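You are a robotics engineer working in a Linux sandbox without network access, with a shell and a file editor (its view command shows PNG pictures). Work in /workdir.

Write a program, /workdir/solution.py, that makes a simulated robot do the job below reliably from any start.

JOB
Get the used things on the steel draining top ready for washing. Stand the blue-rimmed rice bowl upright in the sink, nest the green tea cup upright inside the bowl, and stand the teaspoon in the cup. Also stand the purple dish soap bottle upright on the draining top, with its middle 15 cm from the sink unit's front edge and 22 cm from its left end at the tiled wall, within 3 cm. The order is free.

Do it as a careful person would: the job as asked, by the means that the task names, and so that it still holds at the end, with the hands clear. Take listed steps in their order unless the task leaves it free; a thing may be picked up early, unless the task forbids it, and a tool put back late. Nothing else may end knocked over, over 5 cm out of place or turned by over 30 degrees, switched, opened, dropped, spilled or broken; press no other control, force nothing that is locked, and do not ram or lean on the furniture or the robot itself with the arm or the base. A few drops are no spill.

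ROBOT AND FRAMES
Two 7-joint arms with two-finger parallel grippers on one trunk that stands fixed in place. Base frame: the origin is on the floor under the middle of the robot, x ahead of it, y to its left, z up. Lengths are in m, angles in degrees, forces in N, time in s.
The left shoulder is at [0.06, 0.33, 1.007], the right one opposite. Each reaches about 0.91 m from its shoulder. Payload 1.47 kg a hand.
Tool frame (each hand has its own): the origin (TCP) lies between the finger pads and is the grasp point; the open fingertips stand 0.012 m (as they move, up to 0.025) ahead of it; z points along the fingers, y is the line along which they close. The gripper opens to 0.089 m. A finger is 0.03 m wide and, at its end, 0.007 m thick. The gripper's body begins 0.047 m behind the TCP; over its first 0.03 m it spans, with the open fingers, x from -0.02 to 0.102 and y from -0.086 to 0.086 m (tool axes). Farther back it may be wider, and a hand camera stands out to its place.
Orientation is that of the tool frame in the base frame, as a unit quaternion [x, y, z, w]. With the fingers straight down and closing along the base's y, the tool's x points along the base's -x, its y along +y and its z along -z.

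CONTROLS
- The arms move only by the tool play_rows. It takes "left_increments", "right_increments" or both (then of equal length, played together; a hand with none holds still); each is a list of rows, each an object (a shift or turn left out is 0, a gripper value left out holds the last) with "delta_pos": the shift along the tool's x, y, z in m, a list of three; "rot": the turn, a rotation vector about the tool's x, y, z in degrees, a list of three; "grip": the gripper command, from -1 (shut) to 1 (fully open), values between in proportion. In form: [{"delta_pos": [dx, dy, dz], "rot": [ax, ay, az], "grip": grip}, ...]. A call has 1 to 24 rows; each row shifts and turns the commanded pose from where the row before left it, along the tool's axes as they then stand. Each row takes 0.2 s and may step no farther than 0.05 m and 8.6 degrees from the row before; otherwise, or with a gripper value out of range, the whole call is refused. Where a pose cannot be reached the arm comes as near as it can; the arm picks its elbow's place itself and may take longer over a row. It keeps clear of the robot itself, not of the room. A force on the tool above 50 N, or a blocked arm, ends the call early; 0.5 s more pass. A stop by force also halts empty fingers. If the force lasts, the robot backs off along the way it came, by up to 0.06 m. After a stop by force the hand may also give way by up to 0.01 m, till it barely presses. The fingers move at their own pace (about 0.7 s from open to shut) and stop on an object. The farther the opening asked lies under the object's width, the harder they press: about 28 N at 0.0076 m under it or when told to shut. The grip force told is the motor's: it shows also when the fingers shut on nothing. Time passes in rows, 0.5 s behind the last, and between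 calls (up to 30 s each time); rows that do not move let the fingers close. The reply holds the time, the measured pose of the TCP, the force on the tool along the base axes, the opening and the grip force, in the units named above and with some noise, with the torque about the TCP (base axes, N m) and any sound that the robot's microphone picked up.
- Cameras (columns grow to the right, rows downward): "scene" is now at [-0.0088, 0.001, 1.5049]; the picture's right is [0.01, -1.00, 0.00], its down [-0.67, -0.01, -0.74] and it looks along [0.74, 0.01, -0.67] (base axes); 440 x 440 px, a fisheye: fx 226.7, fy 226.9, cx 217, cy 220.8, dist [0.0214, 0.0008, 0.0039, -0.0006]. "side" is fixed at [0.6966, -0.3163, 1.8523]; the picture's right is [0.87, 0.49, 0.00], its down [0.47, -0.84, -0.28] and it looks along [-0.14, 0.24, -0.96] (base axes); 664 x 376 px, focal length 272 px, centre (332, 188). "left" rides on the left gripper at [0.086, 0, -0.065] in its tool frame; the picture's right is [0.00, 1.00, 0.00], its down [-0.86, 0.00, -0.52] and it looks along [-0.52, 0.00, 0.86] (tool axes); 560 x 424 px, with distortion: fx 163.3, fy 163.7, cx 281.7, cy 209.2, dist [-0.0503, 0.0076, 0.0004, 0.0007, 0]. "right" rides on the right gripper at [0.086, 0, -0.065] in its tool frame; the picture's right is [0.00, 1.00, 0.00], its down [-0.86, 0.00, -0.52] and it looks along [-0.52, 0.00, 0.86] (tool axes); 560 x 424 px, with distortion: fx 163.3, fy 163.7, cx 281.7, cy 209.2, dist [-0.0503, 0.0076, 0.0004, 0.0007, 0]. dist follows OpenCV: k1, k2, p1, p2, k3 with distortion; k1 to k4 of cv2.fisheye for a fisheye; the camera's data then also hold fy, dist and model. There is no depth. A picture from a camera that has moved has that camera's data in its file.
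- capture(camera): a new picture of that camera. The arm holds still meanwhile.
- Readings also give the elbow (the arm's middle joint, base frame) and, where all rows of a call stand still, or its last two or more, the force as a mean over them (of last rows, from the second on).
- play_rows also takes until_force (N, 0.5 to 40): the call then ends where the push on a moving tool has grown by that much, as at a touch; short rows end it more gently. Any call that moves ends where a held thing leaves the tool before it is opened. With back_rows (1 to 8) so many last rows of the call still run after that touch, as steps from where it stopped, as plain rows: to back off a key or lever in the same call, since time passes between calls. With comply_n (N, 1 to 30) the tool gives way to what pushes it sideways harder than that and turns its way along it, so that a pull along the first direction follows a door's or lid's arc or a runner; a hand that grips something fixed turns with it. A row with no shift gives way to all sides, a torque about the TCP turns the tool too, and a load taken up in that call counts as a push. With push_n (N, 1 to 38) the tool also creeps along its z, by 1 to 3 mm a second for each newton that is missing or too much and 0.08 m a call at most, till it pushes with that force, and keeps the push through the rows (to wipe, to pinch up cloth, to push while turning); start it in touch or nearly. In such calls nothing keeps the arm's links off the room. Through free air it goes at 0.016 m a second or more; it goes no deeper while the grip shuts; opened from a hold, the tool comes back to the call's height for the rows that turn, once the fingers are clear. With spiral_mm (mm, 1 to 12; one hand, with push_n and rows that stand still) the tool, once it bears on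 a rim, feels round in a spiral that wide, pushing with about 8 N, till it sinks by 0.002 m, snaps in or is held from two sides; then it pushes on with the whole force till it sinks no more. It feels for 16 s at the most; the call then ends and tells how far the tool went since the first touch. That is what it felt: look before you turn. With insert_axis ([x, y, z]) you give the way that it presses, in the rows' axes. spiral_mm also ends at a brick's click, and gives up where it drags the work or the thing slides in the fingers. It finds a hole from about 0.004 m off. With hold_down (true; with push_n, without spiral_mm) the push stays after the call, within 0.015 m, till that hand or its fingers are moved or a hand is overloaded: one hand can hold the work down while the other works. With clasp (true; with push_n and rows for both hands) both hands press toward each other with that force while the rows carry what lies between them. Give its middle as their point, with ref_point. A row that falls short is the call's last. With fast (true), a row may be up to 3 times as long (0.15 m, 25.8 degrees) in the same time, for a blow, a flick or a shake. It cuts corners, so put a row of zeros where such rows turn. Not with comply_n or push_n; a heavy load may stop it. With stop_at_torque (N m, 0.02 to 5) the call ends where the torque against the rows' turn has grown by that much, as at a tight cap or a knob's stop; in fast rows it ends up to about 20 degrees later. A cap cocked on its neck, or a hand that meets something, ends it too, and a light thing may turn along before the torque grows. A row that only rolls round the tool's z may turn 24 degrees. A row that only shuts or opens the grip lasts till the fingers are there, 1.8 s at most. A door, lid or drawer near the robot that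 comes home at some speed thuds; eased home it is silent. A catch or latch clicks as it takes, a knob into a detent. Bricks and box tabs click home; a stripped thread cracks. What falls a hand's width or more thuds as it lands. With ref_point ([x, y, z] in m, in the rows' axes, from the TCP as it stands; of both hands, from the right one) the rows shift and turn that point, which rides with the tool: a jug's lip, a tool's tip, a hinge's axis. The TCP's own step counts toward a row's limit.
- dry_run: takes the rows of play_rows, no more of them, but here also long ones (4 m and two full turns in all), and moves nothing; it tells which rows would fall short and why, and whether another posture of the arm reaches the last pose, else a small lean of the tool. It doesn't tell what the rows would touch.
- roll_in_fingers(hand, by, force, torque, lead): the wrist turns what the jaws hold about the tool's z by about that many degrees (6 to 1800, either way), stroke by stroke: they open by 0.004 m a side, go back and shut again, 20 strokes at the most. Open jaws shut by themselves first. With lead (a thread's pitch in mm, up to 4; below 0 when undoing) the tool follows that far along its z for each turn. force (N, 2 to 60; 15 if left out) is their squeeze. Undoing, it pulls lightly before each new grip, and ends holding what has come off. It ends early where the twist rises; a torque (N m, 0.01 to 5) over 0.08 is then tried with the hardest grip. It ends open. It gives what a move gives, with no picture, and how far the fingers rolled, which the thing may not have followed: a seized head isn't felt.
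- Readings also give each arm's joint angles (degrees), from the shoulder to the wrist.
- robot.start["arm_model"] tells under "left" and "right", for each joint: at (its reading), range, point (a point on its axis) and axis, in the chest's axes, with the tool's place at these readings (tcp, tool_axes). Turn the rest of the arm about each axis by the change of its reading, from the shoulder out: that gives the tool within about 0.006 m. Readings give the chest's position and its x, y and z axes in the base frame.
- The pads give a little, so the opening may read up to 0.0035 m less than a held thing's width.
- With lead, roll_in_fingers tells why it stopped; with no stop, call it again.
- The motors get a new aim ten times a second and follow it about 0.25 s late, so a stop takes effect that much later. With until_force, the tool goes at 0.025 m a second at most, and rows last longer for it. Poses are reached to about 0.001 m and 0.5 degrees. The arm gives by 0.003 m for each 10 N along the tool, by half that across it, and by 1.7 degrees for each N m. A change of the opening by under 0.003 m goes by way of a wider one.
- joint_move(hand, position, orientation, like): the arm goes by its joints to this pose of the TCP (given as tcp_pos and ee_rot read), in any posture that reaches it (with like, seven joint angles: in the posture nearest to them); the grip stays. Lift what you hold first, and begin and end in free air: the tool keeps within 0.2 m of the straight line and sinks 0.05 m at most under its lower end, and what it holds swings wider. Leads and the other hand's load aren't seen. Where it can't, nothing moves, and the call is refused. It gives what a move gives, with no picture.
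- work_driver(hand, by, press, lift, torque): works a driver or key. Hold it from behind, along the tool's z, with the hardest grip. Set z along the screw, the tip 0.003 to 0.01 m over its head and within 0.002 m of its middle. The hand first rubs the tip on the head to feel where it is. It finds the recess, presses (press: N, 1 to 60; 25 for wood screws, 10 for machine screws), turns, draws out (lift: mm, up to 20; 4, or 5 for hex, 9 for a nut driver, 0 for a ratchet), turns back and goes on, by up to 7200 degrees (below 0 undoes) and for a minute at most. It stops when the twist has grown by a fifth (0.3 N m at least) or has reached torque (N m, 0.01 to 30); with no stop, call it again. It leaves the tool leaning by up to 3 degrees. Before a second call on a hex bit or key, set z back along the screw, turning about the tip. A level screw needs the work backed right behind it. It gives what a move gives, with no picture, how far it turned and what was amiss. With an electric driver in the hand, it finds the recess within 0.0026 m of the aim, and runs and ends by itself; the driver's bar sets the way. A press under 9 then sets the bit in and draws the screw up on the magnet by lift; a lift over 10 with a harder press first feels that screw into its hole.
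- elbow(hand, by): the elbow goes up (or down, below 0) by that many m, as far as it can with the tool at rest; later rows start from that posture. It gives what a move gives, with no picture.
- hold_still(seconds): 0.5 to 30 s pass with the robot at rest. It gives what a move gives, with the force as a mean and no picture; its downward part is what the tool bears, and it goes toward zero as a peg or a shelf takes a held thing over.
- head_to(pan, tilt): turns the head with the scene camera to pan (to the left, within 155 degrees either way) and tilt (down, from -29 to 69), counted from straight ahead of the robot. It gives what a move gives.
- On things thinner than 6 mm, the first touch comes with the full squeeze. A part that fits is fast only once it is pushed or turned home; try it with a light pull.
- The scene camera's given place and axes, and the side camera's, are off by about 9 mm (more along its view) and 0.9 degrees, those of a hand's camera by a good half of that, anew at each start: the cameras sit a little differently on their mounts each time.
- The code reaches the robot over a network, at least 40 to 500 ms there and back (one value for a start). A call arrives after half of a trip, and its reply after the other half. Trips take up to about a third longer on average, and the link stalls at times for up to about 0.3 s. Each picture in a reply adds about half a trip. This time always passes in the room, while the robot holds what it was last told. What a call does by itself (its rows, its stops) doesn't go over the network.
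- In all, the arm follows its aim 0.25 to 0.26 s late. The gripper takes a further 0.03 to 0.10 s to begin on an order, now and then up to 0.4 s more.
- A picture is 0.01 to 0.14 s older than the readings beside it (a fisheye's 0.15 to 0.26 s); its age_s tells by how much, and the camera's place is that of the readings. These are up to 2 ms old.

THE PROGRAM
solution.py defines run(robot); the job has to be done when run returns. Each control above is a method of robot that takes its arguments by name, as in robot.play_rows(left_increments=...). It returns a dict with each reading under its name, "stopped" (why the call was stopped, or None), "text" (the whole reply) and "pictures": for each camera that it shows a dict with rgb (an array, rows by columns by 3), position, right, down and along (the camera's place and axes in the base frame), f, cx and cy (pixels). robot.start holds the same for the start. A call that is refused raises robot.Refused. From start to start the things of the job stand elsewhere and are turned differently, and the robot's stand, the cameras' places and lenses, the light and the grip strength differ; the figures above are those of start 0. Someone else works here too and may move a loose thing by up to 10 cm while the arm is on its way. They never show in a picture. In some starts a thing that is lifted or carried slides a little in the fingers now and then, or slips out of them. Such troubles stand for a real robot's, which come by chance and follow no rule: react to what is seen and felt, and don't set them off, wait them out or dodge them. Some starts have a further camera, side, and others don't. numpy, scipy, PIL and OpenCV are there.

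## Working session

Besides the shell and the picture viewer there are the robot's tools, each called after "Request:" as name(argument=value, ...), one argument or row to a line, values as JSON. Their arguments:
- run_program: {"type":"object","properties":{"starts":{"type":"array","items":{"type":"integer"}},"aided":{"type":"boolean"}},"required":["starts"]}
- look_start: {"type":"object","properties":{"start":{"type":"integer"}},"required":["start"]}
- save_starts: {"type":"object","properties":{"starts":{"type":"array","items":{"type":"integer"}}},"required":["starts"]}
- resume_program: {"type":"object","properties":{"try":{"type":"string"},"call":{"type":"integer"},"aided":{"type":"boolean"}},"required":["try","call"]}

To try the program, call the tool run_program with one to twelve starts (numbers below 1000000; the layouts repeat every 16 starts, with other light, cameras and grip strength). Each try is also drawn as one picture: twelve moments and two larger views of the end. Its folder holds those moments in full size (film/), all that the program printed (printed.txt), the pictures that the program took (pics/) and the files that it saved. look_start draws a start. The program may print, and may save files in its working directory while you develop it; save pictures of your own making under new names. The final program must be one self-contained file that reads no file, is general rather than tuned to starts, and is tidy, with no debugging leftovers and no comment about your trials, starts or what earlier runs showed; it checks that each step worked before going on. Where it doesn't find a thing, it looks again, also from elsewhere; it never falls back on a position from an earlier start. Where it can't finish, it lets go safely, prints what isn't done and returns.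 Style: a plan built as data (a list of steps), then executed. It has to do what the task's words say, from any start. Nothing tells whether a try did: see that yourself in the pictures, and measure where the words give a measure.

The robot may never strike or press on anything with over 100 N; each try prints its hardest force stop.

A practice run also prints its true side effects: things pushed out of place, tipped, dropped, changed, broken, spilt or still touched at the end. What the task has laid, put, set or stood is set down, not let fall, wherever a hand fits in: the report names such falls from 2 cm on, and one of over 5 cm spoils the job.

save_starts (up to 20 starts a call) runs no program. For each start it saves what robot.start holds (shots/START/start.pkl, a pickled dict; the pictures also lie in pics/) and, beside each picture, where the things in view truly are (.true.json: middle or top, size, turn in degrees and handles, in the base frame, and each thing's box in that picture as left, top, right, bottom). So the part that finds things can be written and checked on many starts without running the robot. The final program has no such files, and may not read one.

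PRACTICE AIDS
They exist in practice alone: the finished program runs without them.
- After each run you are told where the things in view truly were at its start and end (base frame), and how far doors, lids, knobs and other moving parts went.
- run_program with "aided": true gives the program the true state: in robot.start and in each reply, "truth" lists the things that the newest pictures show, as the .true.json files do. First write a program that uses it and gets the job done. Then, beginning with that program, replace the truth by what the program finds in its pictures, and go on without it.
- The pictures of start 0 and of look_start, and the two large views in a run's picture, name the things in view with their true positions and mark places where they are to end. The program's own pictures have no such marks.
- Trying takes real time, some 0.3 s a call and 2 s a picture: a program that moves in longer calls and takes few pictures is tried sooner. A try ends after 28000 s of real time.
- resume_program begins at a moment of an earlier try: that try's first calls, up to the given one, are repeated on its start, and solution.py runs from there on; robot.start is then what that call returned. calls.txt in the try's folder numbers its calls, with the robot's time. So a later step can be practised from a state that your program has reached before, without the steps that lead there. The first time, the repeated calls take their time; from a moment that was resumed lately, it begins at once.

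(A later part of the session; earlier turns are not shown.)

```bash
cd /workdir; cat src/30_arm.py src/40_view.py src/45_finding.py
```

```text
# ---------------------------------------------------------------- model of an arm

OPEN = 0.089
# Spheres round the right arm with all joints at 0: link, centre from the shoulder, radius.
LINK_SPHERES = [
    (2, (0, 0, .10), .055), (2, (0, 0, .17), .05), (2, (.03, 0, .24), .05),
    (2, (.0525, .02, .293), .055), (2, (.0525, -.03, .293), .055),
    (3, (.0525, -.08, .293), .055), (3, (.015, -.08, .338), .055), (3, (-.025, -.075, .385), .055),
    (3, (-.025, -.035, .39), .052), (3, (-.025, 0, .395), .052), (3, (-.025, 0, .445), .05),
    (3, (-.025, 0, .49), .05), (4, (-.025, -.04, .54), .042), (4, (-.025, -.06, .585), .042),
    (4, (-.025, -.058, .6355), .05), (5, (-.025, -.02, .6355), .046), (5, (-.025, .018, .6355), .047),
    (5, (-.065, .01, .64), .046), (5, (-.101, 0, .643), .05), (5, (-.101, 0, .685), .044),
    (5, (-.101, 0, .72), .05),
]
UPPER_ARM, WRIST_ON = slice(0, 5), slice(14, None)
LINK_MARGIN, WRIST_MARGIN, HAND_MARGIN, SELF_MARGIN = 0.018, 0.012, 0.007, 0.03
JOINT_MARGIN = np.radians(7)
ELBOW_BEND = np.radians([30, 172])
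SEED_RANGE = np.radians([[-70, -45, -40, 50, -130, 0, -170], [90, 50, 100, 150, 130, 140, 170]])
EASY_POSTURE, EASY_RANGE = np.radians([[0, -5, 25, 105, 0, 80, 0], [55, 45, 55, 60, 80, 70, 200]])


def finger_pivot(opening):
    """Where a finger hinges (tool y and z) at this opening; its tip lies 0.061 farther along z."""
    side = opening / 2 + 0.026
    return side, -0.091 + np.sqrt(0.055 ** 2 - (side - 0.035) ** 2)


def fingertip_reach(opening):
    return finger_pivot(opening)[1] + 0.061


def hand_spheres(opening):
    """Rows of x, y, z, radius and margin round the gripper, in the tool frame."""
    side, depth = finger_pivot(opening)
    knuckle = np.arctan2(depth + 0.091, side - 0.035) - np.radians(22)
    pad = opening / 2
    body = [(0, .016, -.122, .043), (0, .025, -.09, .034), (0, .03, -.067, .024),
            (0, .035 + .048 * np.cos(knuckle), -.091 + .048 * np.sin(knuckle), .012)]
    finger = [(0, side, depth, .011), (0, pad + .016, depth + .016, .013)]
    for x in (-1, 1):
        finger += [(x * .008, pad + .008, depth + .028, .009), (x * .0095, pad + .005, depth + .043, .007),
                   (x * .0115, pad + .0035, depth + .0575, .0042)]
    half = [row + (HAND_MARGIN,) for row in body] + [row + (FINGER_MARGIN,) for row in finger]
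    camera = [(0, 0, -.067, .024), (.055, 0, -.10, .024), (.086, 0, -.07, .027)]
    return np.vstack([half, np.multiply(half, [1, -1, 1, 1, 1]), [row + (HAND_MARGIN,) for row in camera]])


def awkwardness(joints):
    """How far postures are from an easy one, and how near to a straight wrist."""
    return 0.12 * (((joints - EASY_POSTURE) / EASY_RANGE) ** 2).sum(-1) + 0.4 * np.exp(-(joints[..., 5] / 0.3) ** 2)


class Kinematics:
    """Forward and inverse kinematics of one arm, for many postures (radians) at once."""

    def __init__(self, model, chest, mirrored):
        self.points = carry(chest, model["point"])
        self.axes = unit(np.array(model["axis"])) @ chest[:3, :3].T
        self.tool = chest @ pose(np.transpose(model["tool_axes"]), model["tcp"])
        self.limits = np.radians(model["range"])
        self.limits[3] = ELBOW_BEND
        straight = self.links(-np.radians([model["at"]]))[0]
        self.points = np.array([carry(link, point) for link, point in zip(straight, self.points)])
        self.axes = np.einsum("jab,jb->ja", straight[:, :3, :3], self.axes)
        self.tool = straight[6] @ self.tool
        self.sphere_links = [link for link, _, _ in LINK_SPHERES]
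        centres = np.array([centre for _, centre, _ in LINK_SPHERES]) * [1, -1 if mirrored else 1, 1]
        self.sphere_centres = self.points[1] + centres @ chest[:3, :3].T
        self.sphere_sizes = np.array([(radius, LINK_MARGIN if link < 4 else WRIST_MARGIN)
                                      for link, _, radius in LINK_SPHERES])
        self.flange = np.hstack([carry(inverse(self.tool), self.sphere_centres), self.sphere_sizes])[-3:]

    def links(self, joints):
        frames, frame = [], np.eye(4)
        for axis, point, angle in zip(self.axes, self.points, joints.T):
            cross = np.cross(np.eye(3), axis)
            rotation = (np.eye(3) + np.sin(angle)[:, None, None] * cross
                        + (1 - np.cos(angle))[:, None, None] * (cross @ cross))
            frame = frame @ pose(rotation, point - rotation @ point)
            frames.append(frame)
        return np.stack(frames, 1)

    def forward(self, joints):
        return self.links(joints)[:, 6] @ self.tool

    def approach(self, joints, targets, damping=1e-5, longest=0.6):
        """One least-motion step toward the targets, the way the arm itself follows a row."""
        links = self.links(joints)
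        tools = links[:, 6] @ self.tool
        axes = np.einsum("njab,jb->nja", links[..., :3, :3], self.axes)
        points = np.einsum("njab,jb->nja", links[..., :3, :3], self.points) + links[..., :3, 3]
        rates = np.concatenate([np.cross(axes, tools[:, None, :3, 3] - points), axes], -1)
        wanted = np.concatenate(difference(tools, targets), -1)[..., None]
        step = (rates @ np.linalg.solve(np.swapaxes(rates, 1, 2) @ rates + damping * np.eye(6), wanted))[..., 0]
        return joints + step * np.minimum(1, longest / (np.abs(step).max(1, keepdims=True) + 1e-9))

    def reaches(self, joints, targets):
        distance, angle = apart(self.forward(joints), targets)
        return (distance < 0.002) & (angle < 1)

    def postures(self, targets, tries, random):
        """Several postures for each target: the targets' indices and the joints."""
        index = np.repeat(np.arange(len(targets)), tries)
        joints = random.uniform(*SEED_RANGE, (len(index), 7))
        for damping in [1e-2] * 7 + [1e-4] * 7:
            joints = (self.approach(joints, targets[index], damping) + np.pi) % (2 * np.pi) - np.pi
        good = self.reaches(joints, targets[index]) & (self.joint_slack(joints) > 0)
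        return index[good], joints[good]

    def joint_slack(self, joints):
        """Room to the joints' ends, scaled to compare with clearances."""
        room = np.minimum(joints - self.limits[:, 0], self.limits[:, 1] - joints).min(-1)
        return 0.15 * (room - JOINT_MARGIN)

    def spheres(self, joints, tool_spheres):
        """Centres (postures x spheres x 3), radii and margins of the arm and what rides on it."""
        links = self.links(joints)
        own = links[:, self.sphere_links]
        arm = np.einsum("nsab,sb->nsa", own[..., :3, :3], self.sphere_centres) + own[..., :3, 3]
        tools = links[:, 6] @ self.tool
        hand = tool_spheres[:, :3] @ np.swapaxes(tools[:, :3, :3], 1, 2) + tools[:, None, :3, 3]
        sizes = np.vstack([self.sphere_sizes, tool_spheres[:, 3:]])
        return np.concatenate([arm, hand], 1), sizes[:, 0], sizes[:, 1]


# ---------------------------------------------------------------- pictures

FINE = 3                # outlines are traced on a picture enlarged this many times
LEAST_TINT = 0.12       # how strong a colour must be to count
CAMERA_MOUNT = shift([0.086, 0, -0.065]) @ turn(LEFT, -31.1) @ turn(UP, 90)


class View:
    """One picture, split into brightness and tint, and the place it was taken from."""

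    def __init__(self, picture, arm=None):
        self.arm, self.fisheye = arm, picture.get("model") == "fisheye"
        self.focal, self.dist = picture["f"], np.array(picture["dist"], float)
        self.lens = np.array([[self.focal, 0, picture["cx"]], [0, picture["fy"], picture["cy"]], [0, 0, 1]])
        axes = np.transpose([picture["right"], picture["down"], picture["along"]])
        self.given = pose(Rotation.from_matrix(axes).as_matrix(), picture["position"])
        rgb = picture["rgb"].astype(np.float32)
        grey = rgb.mean(-1, keepdims=True)
        plain = (grey[..., 0] > 45) & (grey[..., 0] < 200)
        rgb /= np.median((rgb / (grey + 1))[plain], axis=0)
        grey = rgb.mean(-1, keepdims=True)
        tint = (rgb - grey) / (grey + 15)
        self.brightness = np.log(grey[..., 0] + 15)
        self.warmth = tint[..., 0] - tint[..., 2]
        coolness = cv2.medianBlur(np.uint8(1000 * np.clip(-self.warmth, 0, 0.16)), 51) / np.float32(1000)
        tint = cv2.GaussianBlur(tint + coolness[..., None] * np.float32([0.4, 0.2, -0.6]), None, 0.5)
        self.hue, self.strength = cv2.cvtColor(tint + 2, cv2.COLOR_RGB2HSV)[..., 0], np.ptp(tint, axis=-1)
        self.size = np.array(grey.shape[1::-1])
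        self.hidden = np.zeros(grey.shape[:2], np.uint8)
        self.patches = {}
        if arm:
            self.tool, self.opening = self.given @ inverse(CAMERA_MOUNT), arm.reading("opening")
            self.hide(carry(self.tool, hand_shape(self.opening)))

    @property
    def place(self):
        """The camera's pose, with what has been learnt of how it sits on its mount."""
        return self.given @ self.arm.camera_error if self.arm else self.given

    def project(self, points):
        """Pixels of base-frame points; those behind the camera fall far outside."""
        x, y, z = np.moveaxis(carry(inverse(self.place), points), -1, 0)
        k = self.dist
        if self.fisheye:
            angle = np.arctan2(np.hypot(x, y), z)
            scale = angle * np.polyval([*k[::-1], 1], angle ** 2) / (np.hypot(x, y) + 1e-9)
            x, y = x * scale, y * scale
        else:
            depth = np.maximum(z, np.hypot(x, y) / 3 + 1e-9)
            x, y = x / depth, y / depth
            square = x * x + y * y
            scale = np.polyval([k[4], k[1], k[0], 1], square) + 2 * (k[2] * y + k[3] * x)
            x, y = x * scale + k[3] * square, y * scale + k[2] * square
        return np.stack([x, y], -1) * np.diag(self.lens)[:2] + self.lens[:2, 2]

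    def rays(self, pixels):
        """Unit directions, in the camera's axes, of pixels."""
        pixels = np.asarray(pixels, float).reshape(-1, 1, 2)
        if self.fisheye:
            flat = cv2.fisheye.undistortPoints(pixels, self.lens, self.dist)
        else:
            flat = cv2.undistortPointsIter(pixels, self.lens, self.dist, None, None, (cv2.TERM_CRITERIA_COUNT, 25, 0))
        return unit(np.column_stack([flat[:, 0], np.ones(len(flat))]))

    def hide(self, solids):
        """Leave out what convex solids, each given by its corners, cover in the picture."""
        self.hidden = self.hidden.copy()
        for corners in solids:
            if carry(inverse(self.place), corners)[:, 2].max() > 0:
                hull = cv2.convexHull(np.rint(self.project(corners)).astype(np.int32))
                cv2.fillConvexPoly(self.hidden, hull, 1)
                cv2.polylines(self.hidden, [hull], True, 1, 5)
        return self

    def sample(self, layer, pixels, outside=np.nan):
        where = np.moveaxis(pixels[..., ::-1], -1, 0)
        return ndimage.map_coordinates(layer, where, order=1, cval=outside, output=np.float32)

    def read(self, layer, points):
        """A layer's values at base-frame points; NaN where the picture does not show them."""
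        pixels = self.project(points)
        return np.where(self.shows(pixels), self.sample(layer, pixels), np.nan)

    def shows(self, pixels):
        """Which pixels lie well inside the picture and are not hidden."""
        inside = ((pixels > 2) & (pixels < self.size - 3)).all(-1)
        return inside & (self.sample(self.hidden, pixels, 1) == 0)

    def coloured(self, hues):
        """The outlines of the patches whose hue lies in this range, longest first.

        An outline has a row for each of its points: the ray to it, then the outward normal there.
        """
        if hues not in self.patches:
            strength = self.strength * ((self.hue > hues[0]) & (self.hue < hues[1]))
            level = np.maximum(LEAST_TINT, 0.45 * cv2.dilate(strength, np.ones((7, 7))))
            fine = cv2.resize(strength - level, None, fx=FINE, fy=FINE, interpolation=cv2.INTER_LINEAR) > 0
            borders = cv2.findContours(fine.astype(np.uint8), cv2.RETR_EXTERNAL, cv2.CHAIN_APPROX_NONE)[0]
            self.patches[hues] = []
            for border in sorted(borders, key=len, reverse=True):
                pixels = (border[:, 0] + 0.5) / FINE - 0.5
                if self.shows(pixels).sum() > 12 * FINE:
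                    rays = self.rays(pixels)
                    normals = unit(np.cross(rays, np.roll(rays, -6, 0) - np.roll(rays, 6, 0)) + 1e-12)
                    self.patches[hues].append(np.hstack([rays, normals])[self.shows(pixels)])
        return self.patches[hues]

    def meets_level(self, ray, height):
        """Where a ray of the camera crosses a height."""
        direction = self.place[:3, :3] @ ray
        return self.place[:3, 3] + direction * (height - self.place[2, 3]) / min(direction[2], -0.02)


def hand_shape(opening):
    """The parts of the gripper that its camera sees, as the corners of convex solids in the tool frame."""
    side, depth = finger_pivot(opening)
    pad = opening / 2

    def joined(near, far):
        return np.vstack([corners_of((-x, x), ys, (z,)) for x, ys, z in (near, far)])

    half = np.array([joined((.016, (pad, pad + .013), depth + .03), (.016, (pad, pad + .007), depth + .061)),
                     joined((.016, (pad + .004, side + .012), depth), (.016, (pad, pad + .013), depth + .03)),
                     joined((.016, (.01, .06), -.07), (.016, (pad + .004, side + .012), depth)),
                     joined((.04, (0, .06), -.085), (.021, (0, .045), -.046))])
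    return np.concatenate([half, half * [1, -1, 1]])


# ---------------------------------------------------------------- finding by edges

def best_of(score, poses):
    """The pose that scores highest, and its score."""
    scores = np.concatenate([score(poses[first:first + 2000]) for first in range(0, len(poses), 2000)])
    return poses[np.argmax(scores)], scores.max()


def around(start, steps, reach=1):
    """A grid of poses about the start: steps along and about its axes, so many to either side."""
    reach = np.broadcast_to(reach, 6) * (np.asarray(steps) > 0)
    return start @ nudge(combinations(*[np.arange(-n, n + 1) for n in reach]).T * steps)


def climb(score, start, steps, rounds=3):
    """Improve a pose in ever smaller steps; tells it and its score."""
    for k in range(3 * rounds):
        start, value = best_of(score, around(start, np.divide(steps, 2 ** (k // 3))))
    return start, value


def contrast(view, layer, poses, high, low, full):
    """For each pose, how much higher a layer is at some of its points than at their partners: -1 to 1."""
    gap = view.read(layer, carry(poses, high)) - view.read(layer, carry(poses, low))
    return np.nan_to_num(np.tanh(gap / full)).mean(-1)


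# A fingertip's outline from its pad's front middle: both ends of an edge, and the way out across it.
FINGER_EDGES = [
    ((.015, .0075, -.036), (.015, .0074, -.019), (0, 1, 0)), ((.015, .0066, -.014), (.015, .0067, -.003), (0, 1, 0)),
    ((.014, .0055, -.0013), (.014, .002, -.0013), (0, 0, 1)), ((.011, 0, -.001), (-.013, 0, -.001), (0, -1, 0)),
    ((-.015, -.0001, -.004), (-.015, -.0003, -.034), (0, -1, 0)),
]


def camera_error(views):
    """How a hand's camera sits off its mount, from where its pictures show the dark fingertips."""
    edge = np.vstack([np.linspace(start, end, 6) for start, end, _ in FINGER_EDGES])
    out = np.repeat([way for _, _, way in FINGER_EDGES], 6, axis=0)

    def score(errors, gap):
        total = 0
        for view in views:
            tip = edge + [0, view.opening / 2, fingertip_reach(view.opening)]
            tools = view.place @ inverse(CAMERA_MOUNT @ errors)
            grey = np.exp(view.brightness)
            outer, inner = (view.sample(grey, view.project(carry(tools, np.vstack([side, side * [1, -1, 1]]))))
                            for side in (tip + gap * out, tip - gap * out))
            total += np.nan_to_num(np.tanh((outer - inner) / 40)).mean(-1)
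        return total / len(views)

    rough, _ = best_of(lambda errors: score(errors, 0.002), around(np.eye(4), [0.002] * 3 + [0] * 3, 8))
    return climb(lambda errors: score(errors, 0.0008), rough, [0.0008] * 3 + [0, 0, 0.4])[0]


def unit_score(views, poses, gap):
    """How well the pictures show the warm-tinted sink and sealing strips and the dark drain there."""
    inner, outer = (rounded(circle(0.111 + side, TOP, 40), (0.0956, 0.189)) + [0.2475, SINK_MIDDLE[1], 0]
                    for side in (-gap, gap))
    strips = corners_of(np.linspace(0.03, 0.3, 8), (LEFT_END + 0.001, RIGHT_END + 0.001), [TOP])
    beside = strips - np.sign(strips) * (0.005 + gap) * LEFT
    floor, drain = (circle(DRAIN_RADIUS + side, 0, 20) + DRAIN for side in (gap, -gap))
    return np.mean([0.45 * contrast(view, view.warmth, poses, inner, outer, 0.06)
                    + 0.2 * contrast(view, view.warmth, poses, strips, beside, 0.08)
                    + 0.35 * contrast(view, view.brightness, poses, floor, drain, 0.5) for view in views], axis=0)


def find_unit(views, near=None):
    """The sink unit's pose and how sure that is."""
    if near is None:
        grid = around(shift(0.35 * AHEAD), [0.02, 0.02, 0, 0, 0, 3], [11, 6, 0, 0, 0, 3])
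        near, _ = best_of(lambda poses: unit_score(views, poses, 0.016), grid)
        near, _ = climb(lambda poses: unit_score(views, poses, 0.01), near, [0.006, 0.006, 0, 0, 0, 1], 1)
    return climb(lambda poses: unit_score(views, poses, 0.005), near, [0.003, 0.003, 0, 0, 0, 0.4])


def spoon_outline():
    """Points round the spoon and their outward normals: each side of the handle, then of the scoop."""
    along, angle = np.linspace(-0.06, 0.017, 12), np.linspace(0.1, 2.55, 12)
    handle = np.column_stack([along, 0.003 - 0.034 * along, 0.0047 + 0.055 * along])
    scoop = np.column_stack([0.0455 + 0.021 * np.cos(angle), 0.014 * np.sin(angle), np.full(12, 0.0075)])
    ways = np.tile(LEFT, (12, 1)), unit(np.column_stack([2 * np.cos(angle), 3 * np.sin(angle), 0 * angle]))
    return [np.vstack([part * [1, side, 1] for part in parts for side in (1, -1)]) for parts in ((handle, scoop), ways)]


SPOON_EDGE, SPOON_OUT = spoon_outline()


def spoon_score(view, poses, gap=0.0015):
    """For each pose, how well the edges in the picture run along the spoon's outline: 0 to 1."""
    ways = np.array([SPOON_OUT, np.cross(UP, SPOON_OUT)])
    probes = np.array([SPOON_EDGE - gap * ways, SPOON_EDGE + gap * ways]).reshape(-1, 3)
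    values = view.read(view.brightness, carry(poses, probes)).reshape(len(poses), 2, 2, 4, -1)
    across, along = np.moveaxis(values[:, 0] - values[:, 1], 1, 0)
    agreement = (across ** 2 - along ** 2) / (across ** 2 + along ** 2 + 0.05 ** 2) * np.where(across > 0, 1, 0.6)
    parts = np.nansum(agreement, -1) / np.maximum(np.isfinite(agreement).sum(-1), 8)
    return np.maximum(parts, 0.02).prod(-1) ** 0.25


def lying_spoons(view, corner, free, pitch):
    """Likely poses of the spoon lying on a level: free marks the cells of a grid where it may."""
    cells = np.dstack([*np.indices(free.shape) * pitch, np.full(free.shape, 0.005)])
    flat = view.read(view.brightness, carry(corner, cells))
    slope = np.nan_to_num(np.gradient(flat, axis=0) + 1j * np.gradient(flat, axis=1))
    slope /= np.hypot(np.abs(slope), 0.03)
    layers = np.float32([slope.real, slope.imag, (slope ** 2).real, (slope ** 2).imag])
    half, yaws, scores = int(0.07 / pitch), np.arange(0, 360, 5), []
    for frame in turn(UP, yaws):
        rows, columns = np.rint(carry(frame, SPOON_EDGE)[:, :2] / pitch).astype(int).T + half
        out = carry(frame, SPOON_OUT) @ [1, 1j, 0]
        kernels = np.zeros((4, 2 * half + 1, 2 * half + 1), np.float32)
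        kernels[:, rows, columns] = -out.real / 2, -out.imag / 2, (out ** 2).real, (out ** 2).imag
        scores.append(sum(cv2.filter2D(layer, -1, kernel) for layer, kernel in zip(layers, kernels)) * free)
    best, yaw = np.max(scores, axis=0), yaws[np.argmax(scores, axis=0)]
    rows, columns = np.nonzero((best == ndimage.maximum_filter(best, 7)) & (best > 0))
    return [corner @ shift([rows[k] * pitch, columns[k] * pitch, 0]) @ turn(UP, yaw[rows[k], columns[k]])
            for k in np.argsort(-best[rows, columns])[:25]]


# ---------------------------------------------------------------- finding by colour

def silhouette(points):
    """Corner rays of the cone from the origin round the points, and the outward normal before each."""
    rays = unit(points)
    middle = unit(rays.mean(0))
    right = unit(np.cross(middle, [0.3, 0.9, 0.1]))
    flat = rays @ np.transpose([right, np.cross(middle, right)]) / np.maximum(rays @ middle, 0.02)[:, None]
    corners = rays[cv2.convexHull(flat.astype(np.float32), returnPoints=False)[:, 0]]
    normals = unit(np.cross(corners, np.roll(corners, 1, 0)) + 1e-15)
    return corners, normals * -np.sign(normals @ middle)[:, None]


def outline_matches(view, thing, place, pixels):
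    """Rays to the thing's colour within so many pixels of its outline there, and the share so matched."""
    patches = view.coloured(thing.hues)
    corners, normals = silhouette(carry(inverse(view.place) @ place, thing.hull))
    before = np.roll(corners, 1, 0)
    lengths = np.linalg.norm(corners - before, axis=1)
    marks = np.linspace(0, lengths.sum(), 80, endpoint=False)
    side = np.searchsorted(np.cumsum(lengths), marks, side="right")
    share = (np.cumsum(lengths)[side] - marks) / lengths[side]
    rays = unit(corners[side] + (before - corners)[side] * share[:, None])
    wanted = np.hstack([rays, normals[side]])[view.shows(view.project(carry(view.place, rays)))]
    if not patches or len(wanted) < 8:
        return np.zeros((0, 3)), 0.0
    seen, weights = np.vstack(patches), np.repeat([view.focal, 2.5], 3)
    distance, nearest = cKDTree(seen * weights).query(wanted * weights)
    close = distance < pixels + 0.0012 * view.focal / np.linalg.norm((inverse(view.place) @ place)[:3, 3])
    return seen[nearest[close], :3], close.sum() / max(len(wanted), 40)


def fit_outline(view, thing, start, freedom, pivot=None, gates=(14, 5, 2.5)):
    """Fit the thing to its coloured outline; tells its pose and the share of the outline that matches.

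    freedom is how far it may well lie off along and about the axes of pivot (the base's, at its middle).
    """
    pivot = shift(carry(start, thing.middle)) if pivot is None else pivot
    spread = np.diag(freedom)[np.asarray(freedom) > 0]
    values, to_camera, in_pivot = np.zeros(len(spread)), inverse(view.place), inverse(pivot) @ start

    def placed(values):
        return pivot @ nudge(values @ spread) @ in_pivot

    def misfit(values, rays):
        normals = silhouette(carry(to_camera @ placed(values), thing.hull))[1]
        return np.concatenate([(rays @ normals.T).max(1) * view.focal - 0.15, values])

    for gate in gates:
        rays, _ = outline_matches(view, thing, placed(values), gate)
        if len(rays) < 12:
            return start, 0.0
        values = least_squares(misfit, values + 1e-3, args=(rays,), loss="soft_l1", f_scale=gate / 6,
                               diff_step=1e-3, max_nfev=10).x
    return placed(values), outline_matches(view, thing, placed(values), 1.5)[1]
```

```bash
cd /workdir; cat src/50_motion.py src/60_world.py
```

```text
# ---------------------------------------------------------------- moving an arm

MOST_ROWS = 24
BRISK, CAREFUL, SLOW = 0.045, 0.028, 0.012      # longest step of a row
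DEGREES_PER_METRE = 180                         # how a turn counts against a step
NO_LOAD = np.zeros((0, 5))
SURFACE = "surface"

# How a move is made: the fingers' width, the spheres of their load, the thing that is out of the
# way because it is carried, and what fingers and load may touch.
Bearing = namedtuple("Bearing", "width load carried touching", defaults=(NO_LOAD, None, ()))


class Arm:
    """One arm: its readings, how clear a posture is, and its moves."""

    def __init__(self, world, name):
        self.world, self.name, self.robot = world, name, world.robot
        start = world.readings
        chest = pose(np.transpose(start["chest axes"]), start["chest position"])
        self.model = Kinematics(start["arm_model"][name], chest, mirrored=name == "left")
        self.aim = self.tool
        self.width = OPEN
        self.held, self.in_hand, self.grip = None, None, None
        self.camera_error, self.empty_views = np.eye(4), []

    def reading(self, what):
        return self.world.readings[f"{self.name}_{what}"]

    @property
    def joints(self):
        return np.radians(self.reading("joint angles"))

    @property
    def tool(self):
        return pose(Rotation.from_quat(self.reading("ee_rot")).as_matrix(), self.reading("tcp_pos"))

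    @property
    def bearing(self):
        load = self.held.carried(self.in_hand) if self.held else NO_LOAD
        return Bearing(np.clip(self.reading("opening"), 0, OPEN), load, self.held)

    def spheres(self, joints, bearing):
        return self.model.spheres(joints, np.vstack([hand_spheres(bearing.width), bearing.load]))

    def slack(self, joints, bearing):
        """Clearance beyond its margin of every sphere in every posture; the last column is the joints'."""
        centres, radii, margins = self.spheres(joints, bearing)
        slack = np.minimum(self.world.slack(centres, radii, margins, bearing),
                           self.robot_distance(centres, radii) - SELF_MARGIN - radii)
        return np.column_stack([slack, self.model.joint_slack(joints)])

    def hand_slack(self, tools, bearing):
        """The least clearance of the hand alone at each of these poses."""
        spheres = np.vstack([self.model.flange, hand_spheres(bearing.width), bearing.load])
        return self.world.slack(carry(tools, spheres[:, :3]), spheres[:, 3], spheres[:, 4], bearing).min(-1)

    def robot_distance(self, centres, radii):
        """Distance of this arm's spheres from the trunk, the other arm and its own upper arm."""
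        other = self.world.other_arm(self)
        there, sizes, _ = other.spheres(other.joints[None], other.bearing)
        squares = (centres ** 2).sum(-1)[..., None] - 2 * centres @ there[0].T + (there[0] ** 2).sum(-1)
        nearest = (np.sqrt(np.maximum(squares, 0)) - sizes).min(-1)
        for box in ROBOT_BOXES:
            nearest = np.minimum(nearest, box_distance(centres, *box))
        for cylinder in ROBOT_CYLINDERS:
            nearest = np.minimum(nearest, cylinder_distance(centres, *cylinder))
        for arm in (self, other):
            shoulder = arm.model.points[1]
            column = cylinder_distance(centres[:, WRIST_ON], shoulder - 0.3 * UP, shoulder + 0.06 * UP, 0.09)
            nearest[:, WRIST_ON] = np.minimum(nearest[:, WRIST_ON], column)
        upper = np.linalg.norm(centres[:, WRIST_ON, None] - centres[:, None, UPPER_ARM], axis=-1)
        nearest[:, WRIST_ON] = np.minimum(nearest[:, WRIST_ON], (upper - radii[UPPER_ARM]).min(-1))
        return nearest

    def play(self, rows, **options):
        """Play rows; tells why they stopped, or None."""
        for first in range(0, len(rows), MOST_ROWS):
            increments = {f"{self.name}_increments": rows[first:first + MOST_ROWS]}
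            stopped = self.world.call("play_rows", **increments, **options)["stopped"]
            if stopped:
                return stopped
        return None

    def trace(self, poses, **options):
        """Go through the poses, one a row; tells why that stopped, or None."""
        rows, before = [], self.aim
        for target in poses:
            step, before = inverse(before) @ target, target
            spin = Rotation.from_matrix(step[:3, :3]).as_rotvec(degrees=True)
            rows.append({"delta_pos": step[:3, 3].tolist(), "rot": spin.tolist()})
        stopped = self.play(rows, **options)
        distance, angle = apart(before, self.tool)
        if stopped or distance > 0.008 or angle > 3:
            self.aim = self.tool
            return stopped or "it fell short"
        self.aim = before
        return None

    def follow(self, *targets, pace=BRISK):
        """Go straight to each target in turn, easing in and out."""
        for target in targets:
            distance, angle = apart(self.aim, target)
            count = max(1, int(np.ceil(np.pi / 2 * max(distance, angle / DEGREES_PER_METRE) / pace)))
            calls = int(np.ceil(count / MOST_ROWS))
            shares = (1 - np.cos(np.linspace(0, np.pi, int(np.ceil(count / calls)) + 1)[1:])) / 2
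            for left in range(calls, 0, -1):
                stopped = self.trace([blend(self.aim, target, share / left) for share in shares])
                if stopped:
                    raise Trouble(f"the {self.name} arm did not arrive: {stopped}")

    def feel(self, target, force=3.0, step=0.004):
        """Go slowly toward the target till something is touched; tells whether it was."""
        count = max(1, int(np.ceil(apart(self.aim, target)[0] / step)))
        poses = [blend(self.aim, target, (k + 1) / count) for k in range(count)]
        return self.trace(poses, until_force=force) is not None

    def set_width(self, *widths):
        """Open or shut the fingers to each width in turn; tells the width that they then have."""
        self.width = widths[-1]
        if self.play([{"grip": float(np.clip(2 * width / OPEN - 1, -1, 1))} for width in widths]):
            self.aim = self.tool
        return self.reading("opening")

    def go_to_one_of(self, tools, costs, what):
        """Take the hand to the best of these poses that the arm reaches with room to spare."""
        usable = cheapest(costs, self.hand_slack(tools, self.bearing) > 0.01, 60)
        self.travel(Rehearsal.starting_at(self, tools[usable], costs[usable], self.bearing).best(what).start)

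    def travel(self, goal):
        """Go by the joints to a posture, round whatever is in the way."""
        for _ in range(3):
            stretches = self.joint_path(goal)
            if all(self.joint_move(joints) for joints in stretches[:-1]):
                self.joint_move(goal)
                return
        raise Trouble(f"the {self.name} arm did not take up its posture")

    def joint_move(self, joints):
        """One stretch of a joint path; tells whether the arm ended in that posture."""
        target = self.model.forward(joints[None])[0]
        stopped = self.world.call(
            "joint_move", hand=self.name, position=target[:3, 3].tolist(), like=np.degrees(joints).tolist(),
            orientation=Rotation.from_matrix(target[:3, :3]).as_quat().tolist())["stopped"]
        self.aim = self.tool if stopped else target
        if stopped:
            raise Trouble(f"the {self.name} arm did not arrive: {stopped}")
        wanted, reached = self.model.spheres(np.array([joints, self.joints]), NO_LOAD)[0]
        return np.linalg.norm(wanted - reached, axis=-1).max() < 0.03

    def joint_path(self, goal):
        """Postures that lead to the goal by clear stretches, each straight in the joints."""
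        start, random, bearing = self.joints, self.world.random, self.bearing
        ends = self.slack(np.array([start, goal]), bearing) - 0.002

        def clear(origins, targets, room):
            """Which stretches keep room, or near the path's ends as much as those have."""
            origins, targets = np.broadcast_arrays(np.atleast_2d(origins), np.atleast_2d(targets))
            alive = np.arange(len(origins))
            for shares in ([.5], [.25, .75], np.arange(1, 8, 2) / 8, np.arange(1, 32, 2) / 32):
                if len(alive):
                    share = np.reshape(shares, (-1, 1, 1))
                    joints = (origins[alive] * (1 - share) + targets[alive] * share).reshape(-1, 7)
                    away = [0.05 * np.linalg.norm(joints - end, axis=1)[:, None] for end in (start, goal)]
                    needed = np.minimum(room, np.minimum(ends[0] + away[0], ends[1] + away[1]))
                    roomy = (self.slack(joints, bearing) >= needed)[:, :-1]
                    alive = alive[roomy.reshape(len(shares), len(alive), -1).all((0, 2))][:40]
            return alive

        for room, spread in ((0.02, 0.25), (0.015, 0.4), (0.008, 0.5), (0.0, 0.7)):
            if len(clear(start, goal, room)):
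                return in_stretches([start, goal])
            share, stray = random.uniform(0, 1, (2, 400, 1))
            vias = start * (1 - share) + goal * share + spread * np.sqrt(stray) * random.normal(size=(400, 7))
            slack = self.slack(vias, bearing)
            vias = vias[(slack[:, :-1].min(1) > room) & (slack[:, -1] > 0)]
            vias = vias[np.argsort(np.linalg.norm(vias - start, axis=1) + np.linalg.norm(vias - goal, axis=1))]
            first, second = np.meshgrid(clear(start, vias, room), clear(vias, goal, room))
            paths = np.stack(np.broadcast_arrays(start, vias[first.ravel()], vias[second.ravel()], goal), 1)
            lengths = np.linalg.norm(np.diff(paths, axis=1), axis=-1)
            paths = paths[np.argsort(lengths.sum(1) + 0.5 * (lengths[:, 1] > 0))[:150]]
            for path in paths[clear(paths[:, 1], paths[:, 2], room)]:
                return in_stretches(path)
        raise Trouble(f"no clear way for the {self.name} arm")


def in_stretches(path):
    """The postures of a joint path, cut short enough for the tool to stay near its straight lines."""
    return [start + (end - start) * (k + 1) / count
            for start, end in zip(path, path[1:])
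            for count in [int(np.ceil(np.abs(end - start).max() / np.radians(110)))]
            for k in range(count)]


def cheapest(costs, allowed, most):
    """Indices of the allowed candidates that cost least."""
    indices = np.flatnonzero(allowed)
    return indices[np.argsort(costs[indices], kind="stable")][:most]


Candidate = namedtuple("Candidate", "index start end cost")


class Rehearsal:
    """Many candidate ways of doing a move, followed in thought and thinned out leg by leg."""

    def __init__(self, arm, index, joints, costs):
        self.arm, self.index, self.start, self.joints, self.cost = arm, index, joints, joints, costs

    @classmethod
    def going_on(cls, arm, joints, costs):
        """Candidates that all begin in one posture."""
        return cls(arm, np.arange(len(costs)), np.tile(joints, (len(costs), 1)), costs)

    @classmethod
    def starting_at(cls, arm, tools, costs, bearing):
        """Candidates that begin at these poses in any posture."""
        if not len(tools):
            return cls.going_on(arm, arm.joints, costs)
        index, joints = arm.model.postures(tools, max(12, 400 // len(tools)), arm.world.random)
        effort = awkwardness(joints) + 0.06 * np.linalg.norm(joints - arm.joints, axis=1)
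        rehearsal = cls(arm, index, joints, costs[index] + effort)
        return rehearsal.judge(arm.slack(joints, bearing).min(1) - 0.004) if len(index) else rehearsal

    def judge(self, slack):
        """Charge for little clearance and keep the best candidates that have some."""
        self.cost = self.cost + np.exp(-np.maximum(slack, 0) / 0.008)
        return self.keep(cheapest(self.cost, slack > 0, 200))

    def keep(self, chosen):
        self.index, self.start, self.joints, self.cost = (
            part[chosen] for part in (self.index, self.start, self.joints, self.cost))
        return self

    def leg(self, targets, bearing):
        """Follow each candidate in a straight line to its target."""
        if not len(self.index):
            return self
        model = self.arm.model
        origins, targets = model.forward(self.joints), targets[self.index]
        distance, angle = apart(origins, targets)
        count = int(np.ceil(max(distance.max() / 0.025, angle.max() / 9, 1)))
        least = np.full(len(targets), np.inf)
        for k in range(count):
            before, between = self.joints, blend(origins, targets, (k + 1) / count)
            self.joints = model.approach(model.approach(before, between), between)
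            smooth = model.reaches(self.joints, between) & (np.abs(self.joints - before).max(1) < 0.4)
            least = np.minimum(least, self.arm.slack(self.joints, bearing).min(1))
            alive = smooth & (least > 0)
            origins, targets, least = origins[alive], targets[alive], least[alive]
            if not len(self.keep(alive).index):
                break
        return self.judge(least)

    def __iter__(self):
        return (Candidate(*parts) for parts in zip(self.index, self.start, self.joints, self.cost))

    def best(self, what):
        for candidate in self:
            return candidate
        raise Trouble(f"no clear way to {what}")


# ---------------------------------------------------------------- what is known of the scene

GOOD_MATCH, FAIR_MATCH = 0.8, 0.5       # share of a coloured outline that a picture bears out
SURE_SPOON, FAIR_SPOON = 0.7, 0.45
PRESS = 0.003                           # how far a planned touch may overlap


class World:
    """The robot's readings, the sink unit and the things, kept up to date by looking."""

    def __init__(self, robot):
        self.robot, self.readings = robot, dict(robot.start)
        self.random = np.random.default_rng(0)
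        self.things = {thing.name: thing for thing in (rice_bowl(), tea_cup(), soap_bottle(), teaspoon())}
        self.bowl, self.cup, self.bottle, self.spoon = self.things.values()
        self.arms = {name: Arm(self, name) for name in ("left", "right")}
        self.unit, self.unit_doubt = None, 0.02

    def call(self, control, **arguments):
        try:
            reply = getattr(self.robot, control)(**arguments)
        except self.robot.Refused as refusal:
            raise Trouble(f"{control} was refused: {refusal}") from None
        self.readings.update(reply)
        return reply

    def other_arm(self, arm):
        return next(other for other in self.arms.values() if other is not arm)

    def resting(self):
        """The things whose place is known and that no hand holds."""
        held = [arm.held for arm in self.arms.values()]
        return [thing for thing in self.things.values() if thing.pose is not None and thing not in held]

    def on_unit(self, points):
        return carry(inverse(self.unit), points)

    def slack(self, centres, radii, margins, bearing):
        """Clearance of spheres from the room and the things, beyond their margins."""
        local = self.on_unit(centres)
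        gaps = {thing.name: thing.distance(centres) for thing in self.resting() if thing is not bearing.carried}
        gaps[SURFACE] = surface_distance(local)
        nearest = fitting_distance(local) - self.unit_doubt
        for name, gap in gaps.items():
            if name in bearing.touching:
                gap[(margins <= FINGER_MARGIN) & (gap > radii - PRESS)] = np.inf
            nearest = np.minimum(nearest, gap)
        return nearest - radii - margins

    def level_under(self, thing, point):
        """The height of what would bear the thing at this point; NaN off the unit."""
        x, y, _ = self.on_unit(point)
        bowl = self.bowl
        if thing is not bowl and bowl in self.resting() and tilt_of(bowl.pose) < 20:
            if np.linalg.norm((point - bowl.centre)[:2]) < 0.035:
                return bowl.pose[2, 3] + BOWL_FLOOR
        if inside_sink(np.array([x, y, TOP])) > 0:
            return SINK_FLOOR
        return TOP if 0 < x < 0.5 and RIGHT_END < y < LEFT_END else np.nan

    def picture(self, arm):
        """A new view from the hand; the first ones with it empty also show how its camera sits."""
        self.call("hold_still", seconds=0.5)
        return self.view_from(arm, self.call("capture", camera=arm.name)["pictures"][arm.name])

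    @staticmethod
    def view_from(arm, picture):
        view = View(picture, arm)
        if arm.reading("opening") > OPEN - 0.003 and len(arm.empty_views) < 3:
            arm.empty_views.append(view)
            arm.camera_error = camera_error(arm.empty_views)
        return view

    def study(self, view, wanted=None):
        """Note where the view shows the things; tells whether the wanted one was among them."""
        seen = []
        for thing in self.things.values():
            if all(arm.held is not thing for arm in self.arms.values()):
                search = thing is wanted or thing.pose is None or self.in_sight(view, thing)
                locate = self.locate_spoon if thing is self.spoon else self.locate_coloured
                found = locate(view, thing) if search else None
                if found is not None:
                    self.note_place(view, thing, found)
                    seen.append(thing)
        return wanted in seen

    @staticmethod
    def note_place(view, thing, found):
        """Take a sighting over, unless it only blurs what a closer one has shown."""
        doubt = 0.02 * np.linalg.norm(carry(found, thing.middle) - view.place[:3, 3])
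        moved = thing.pose is None or np.linalg.norm(carry(found, thing.middle) - thing.centre) > doubt + 0.002
        if moved or doubt < 1.3 * thing.doubt:
            thing.pose, thing.doubt = found, doubt

    def in_sight(self, view, thing):
        """Whether most of the thing, where it was last seen, should show in the view."""
        return view.shows(view.project(carry(thing.pose, thing.spheres[:, :3]))).mean() > 0.6

    def locate_coloured(self, view, thing):
        """The thing's pose as the view shows it, or None."""
        sliding = [0.05, 0.05, 0, 0, 0, 40]
        fits = []
        if thing.pose is not None:
            fits.append(fit_outline(view, thing, self.settled(thing, thing.pose), sliding))
        for start in self.guesses(view, thing):
            if any(match >= GOOD_MATCH for _, match in fits):
                break
            found, match = fit_outline(view, thing, start, sliding)
            level = self.level_under(thing, carry(found, thing.middle))
            if abs(thing.lowest(found) - level) < 0.015:
                fits.append((found, match - 0.1 * (tilt_of(found) > 1)))
        found, match = max(fits, key=lambda fit: fit[1], default=(None, 0))
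        if 0.2 < match < GOOD_MATCH:
            leaning, better = fit_outline(view, thing, found, [0.02, 0.02, 0.005, 15, 15, 20])
            if better > max(match + 0.25, GOOD_MATCH) and self.slack(
                    carry(leaning, thing.middle)[None], 0, 0, Bearing(0, carried=thing)).min() > 0:
                return leaning
        return found if match >= FAIR_MATCH else None

    def settled(self, thing, place):
        """The pose in which the thing would come to rest from there."""
        rest = max(thing.rests, key=lambda rest: rest[2, :3] @ place[2, :3])
        if rest[2, :3] @ place[2, :3] < np.cos(np.radians(25)):
            return place
        middle, level = carry(place, thing.middle), self.level_under(thing, carry(place, thing.middle))
        turned = place[:3, :3] @ rest[:3, :3].T
        resting = turn(UP, heading_of(turned[:2, 0] + [turned[1, 1], -turned[0, 1]])) @ rest
        return shift([*(middle - carry(resting, thing.middle))[:2], TOP if np.isnan(level) else level]) @ resting

    def guesses(self, view, thing):
        """Poses that might explain the largest patches of the thing's colour, standing ones first."""
        levels = [TOP, SINK_FLOOR]
        if thing is not self.bowl and self.bowl.pose is not None:
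            levels.append(self.bowl.pose[2, 3] + BOWL_FLOOR)
        for rest, patch, level in itertools.product(thing.rests, view.coloured(thing.hues)[:3], levels):
            rays = patch[:, :3]
            ends = rays[[np.argmin(rays @ rays[0]), np.argmin(rays @ rays[np.argmin(rays @ rays[0])])]]
            middle = view.meets_level(unit(ends.mean(0) + rays.mean(0)), level + carry(rest, thing.middle)[2])
            span = np.linalg.norm(ends[0] - ends[1]) * np.linalg.norm(middle - view.place[:3, 3])
            if abs(self.level_under(thing, middle) - level) < 0.015 and 0.04 < span < 0.25:
                round_rest = thing is not self.bottle and abs(rest[2, 2]) > 0.9
                for yaw in [0] if round_rest else range(0, 180 if rest[2, 2] > 0.9 else 360, 45):
                    resting = turn(UP, yaw) @ rest
                    yield shift([*(middle - carry(resting, thing.middle))[:2], level]) @ resting

    def locate_spoon(self, view, spoon):
        """The spoon's pose as the view shows it, lying somewhere or standing in the cup, or None."""
        others = [thing for thing in self.resting() if thing is not spoon]
        solids = [carry(thing.pose, thing.hull) for thing in others]
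        bare = copy.copy(view).hide(solids + [carry(self.unit, circle(LID_RADIUS, 0.005) + LID)])

        def refined(start):
            return climb(lambda poses: spoon_score(bare, poses), start, [0.001, 0.001, 0, 0, 0, 1.5], 2)

        if spoon.pose is not None and tilt_of(spoon.pose) > 30:
            return self.spoon_in_cup(view)
        if spoon.pose is not None:
            near = around(self.settled(spoon, spoon.pose), [0.002, 0.002, 0, 0, 0, 3], [4, 4, 0, 0, 0, 2])
            found, score = refined(best_of(lambda poses: spoon_score(bare, poses), near)[0])
            if score > SURE_SPOON:
                return found
        else:
            found, score = None, 0
        fits = [(found, score + 0.15)] if score > FAIR_SPOON else []
        cells = np.dstack([*np.indices((290, 540)) * 0.002, np.zeros((290, 540))]) + [-0.04, -0.54, 0]
        on_top = (inside_sink(cells + TOP * UP) < 0.01) & (box_distance(cells, (0, RIGHT_END, 0), (0.48, LEFT_END, 0)) <= 0)
        for level, free in ((TOP, on_top), (SINK_FLOOR, inside_sink(cells + SINK_FLOOR * UP) > 0)):
            starts = lying_spoons(bare, self.unit @ shift(cells[0, 0] + level * UP), free, 0.002)
            fits += [fit for fit in map(refined, starts) if fit[1] > SURE_SPOON]
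        return max(fits, key=lambda fit: fit[1], default=(None, 0))[0]

    def spoon_in_cup(self, view):
        return None

    def check_hold(self, arm):
        """Make sure that the hand still holds its thing, and see how that sits in the fingers now."""
        thing, view = arm.held, self.picture(arm)
        if not arm.grip.holds(arm.reading("opening")):
            arm.held, thing.pose = None, None
            raise Trouble(f"the {thing.name} has slipped out of the fingers")
        start = view.tool @ arm.in_hand
        if thing is self.spoon:
            grid = around(view.tool @ shift(0.02 * UP), [0.003, 0.002, 0.003, 0, 4, 0], [3, 1, 3, 0, 8, 0])
            starts = grid @ shift(-0.02 * UP) @ arm.in_hand
            found, match = best_of(lambda poses: spoon_score(view, poses, 0.001), starts)
            found, match = climb(lambda poses: spoon_score(view, poses, 0.001), found, [0.001, 0.001, 0.001, 0, 1.5, 1])
        else:
            found, match = max((fit_outline(view, thing, start, [0.01, 0.003, 0.01, 5, 15, 10], view.tool, gates)
                                for gates in ((14, 5, 2.5), (40, 14, 5, 2.5))), key=lambda fit: fit[1])
        if match > FAIR_MATCH:
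            arm.in_hand = inverse(view.tool) @ found
        thing.pose, thing.doubt = arm.tool @ arm.in_hand, np.inf
        self.study(view)
        return match > FAIR_MATCH

    def look_at(self, arm, point, distance, shun=(), thing=None):
        """Take the hand's camera where it has a clear view of the point, not near the places to shun."""
        heading, lean, far = combinations(range(0, 360, 30), (-35, -15, 5, 20, 35, 55), (distance, 1.25 * distance))
        tools = tool_attitude(heading, lean)
        sight = (tools @ CAMERA_MOUNT @ turn(AHEAD, 8))[:, :3, 2]
        eyes = point - far[:, None] * sight
        tools = shift(eyes - (tools @ CAMERA_MOUNT)[:, :3, 3]) @ tools
        lines = point - np.linspace(0.05, distance, 12)[:, None] * sight[:, None]
        blocked = self.slack(lines, 0.015, 0, Bearing(0, carried=thing)).min(1) < 0
        costs = 2.0 * blocked + 0.8 * (1 + sight[:, 2]) + 2 * (far - distance)
        for place in shun:
            costs += 2 * np.exp(-(np.linalg.norm(eyes - place, axis=1) / (0.5 * distance)) ** 2)
        arm.go_to_one_of(tools, costs, "a viewpoint")
        return self.picture(arm)

    def find(self, arm, thing):
        """Look at the thing from close by; where it isn't seen, look again from elsewhere."""
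        spots = carry(self.unit, [(0.2, 0.3, TOP), (0.22, -0.1, 0.68), (0.3, -0.35, TOP)])
        spots, shun = list(spots[::-1] if arm.name == "right" else spots) * 2, []
        misses = 0
        while spots:
            close = thing.pose is not None
            view = self.look_at(arm, thing.centre if close else spots.pop(0), 0.22 if close else 0.3, shun, thing)
            if self.study(view, thing):
                if thing.doubt < 0.006 or close:
                    return
            else:
                shun.append(view.place[:3, 3])
                misses += close
                if misses > 1:
                    thing.pose = None
        raise Trouble(f"the {thing.name} is nowhere to be seen")
```

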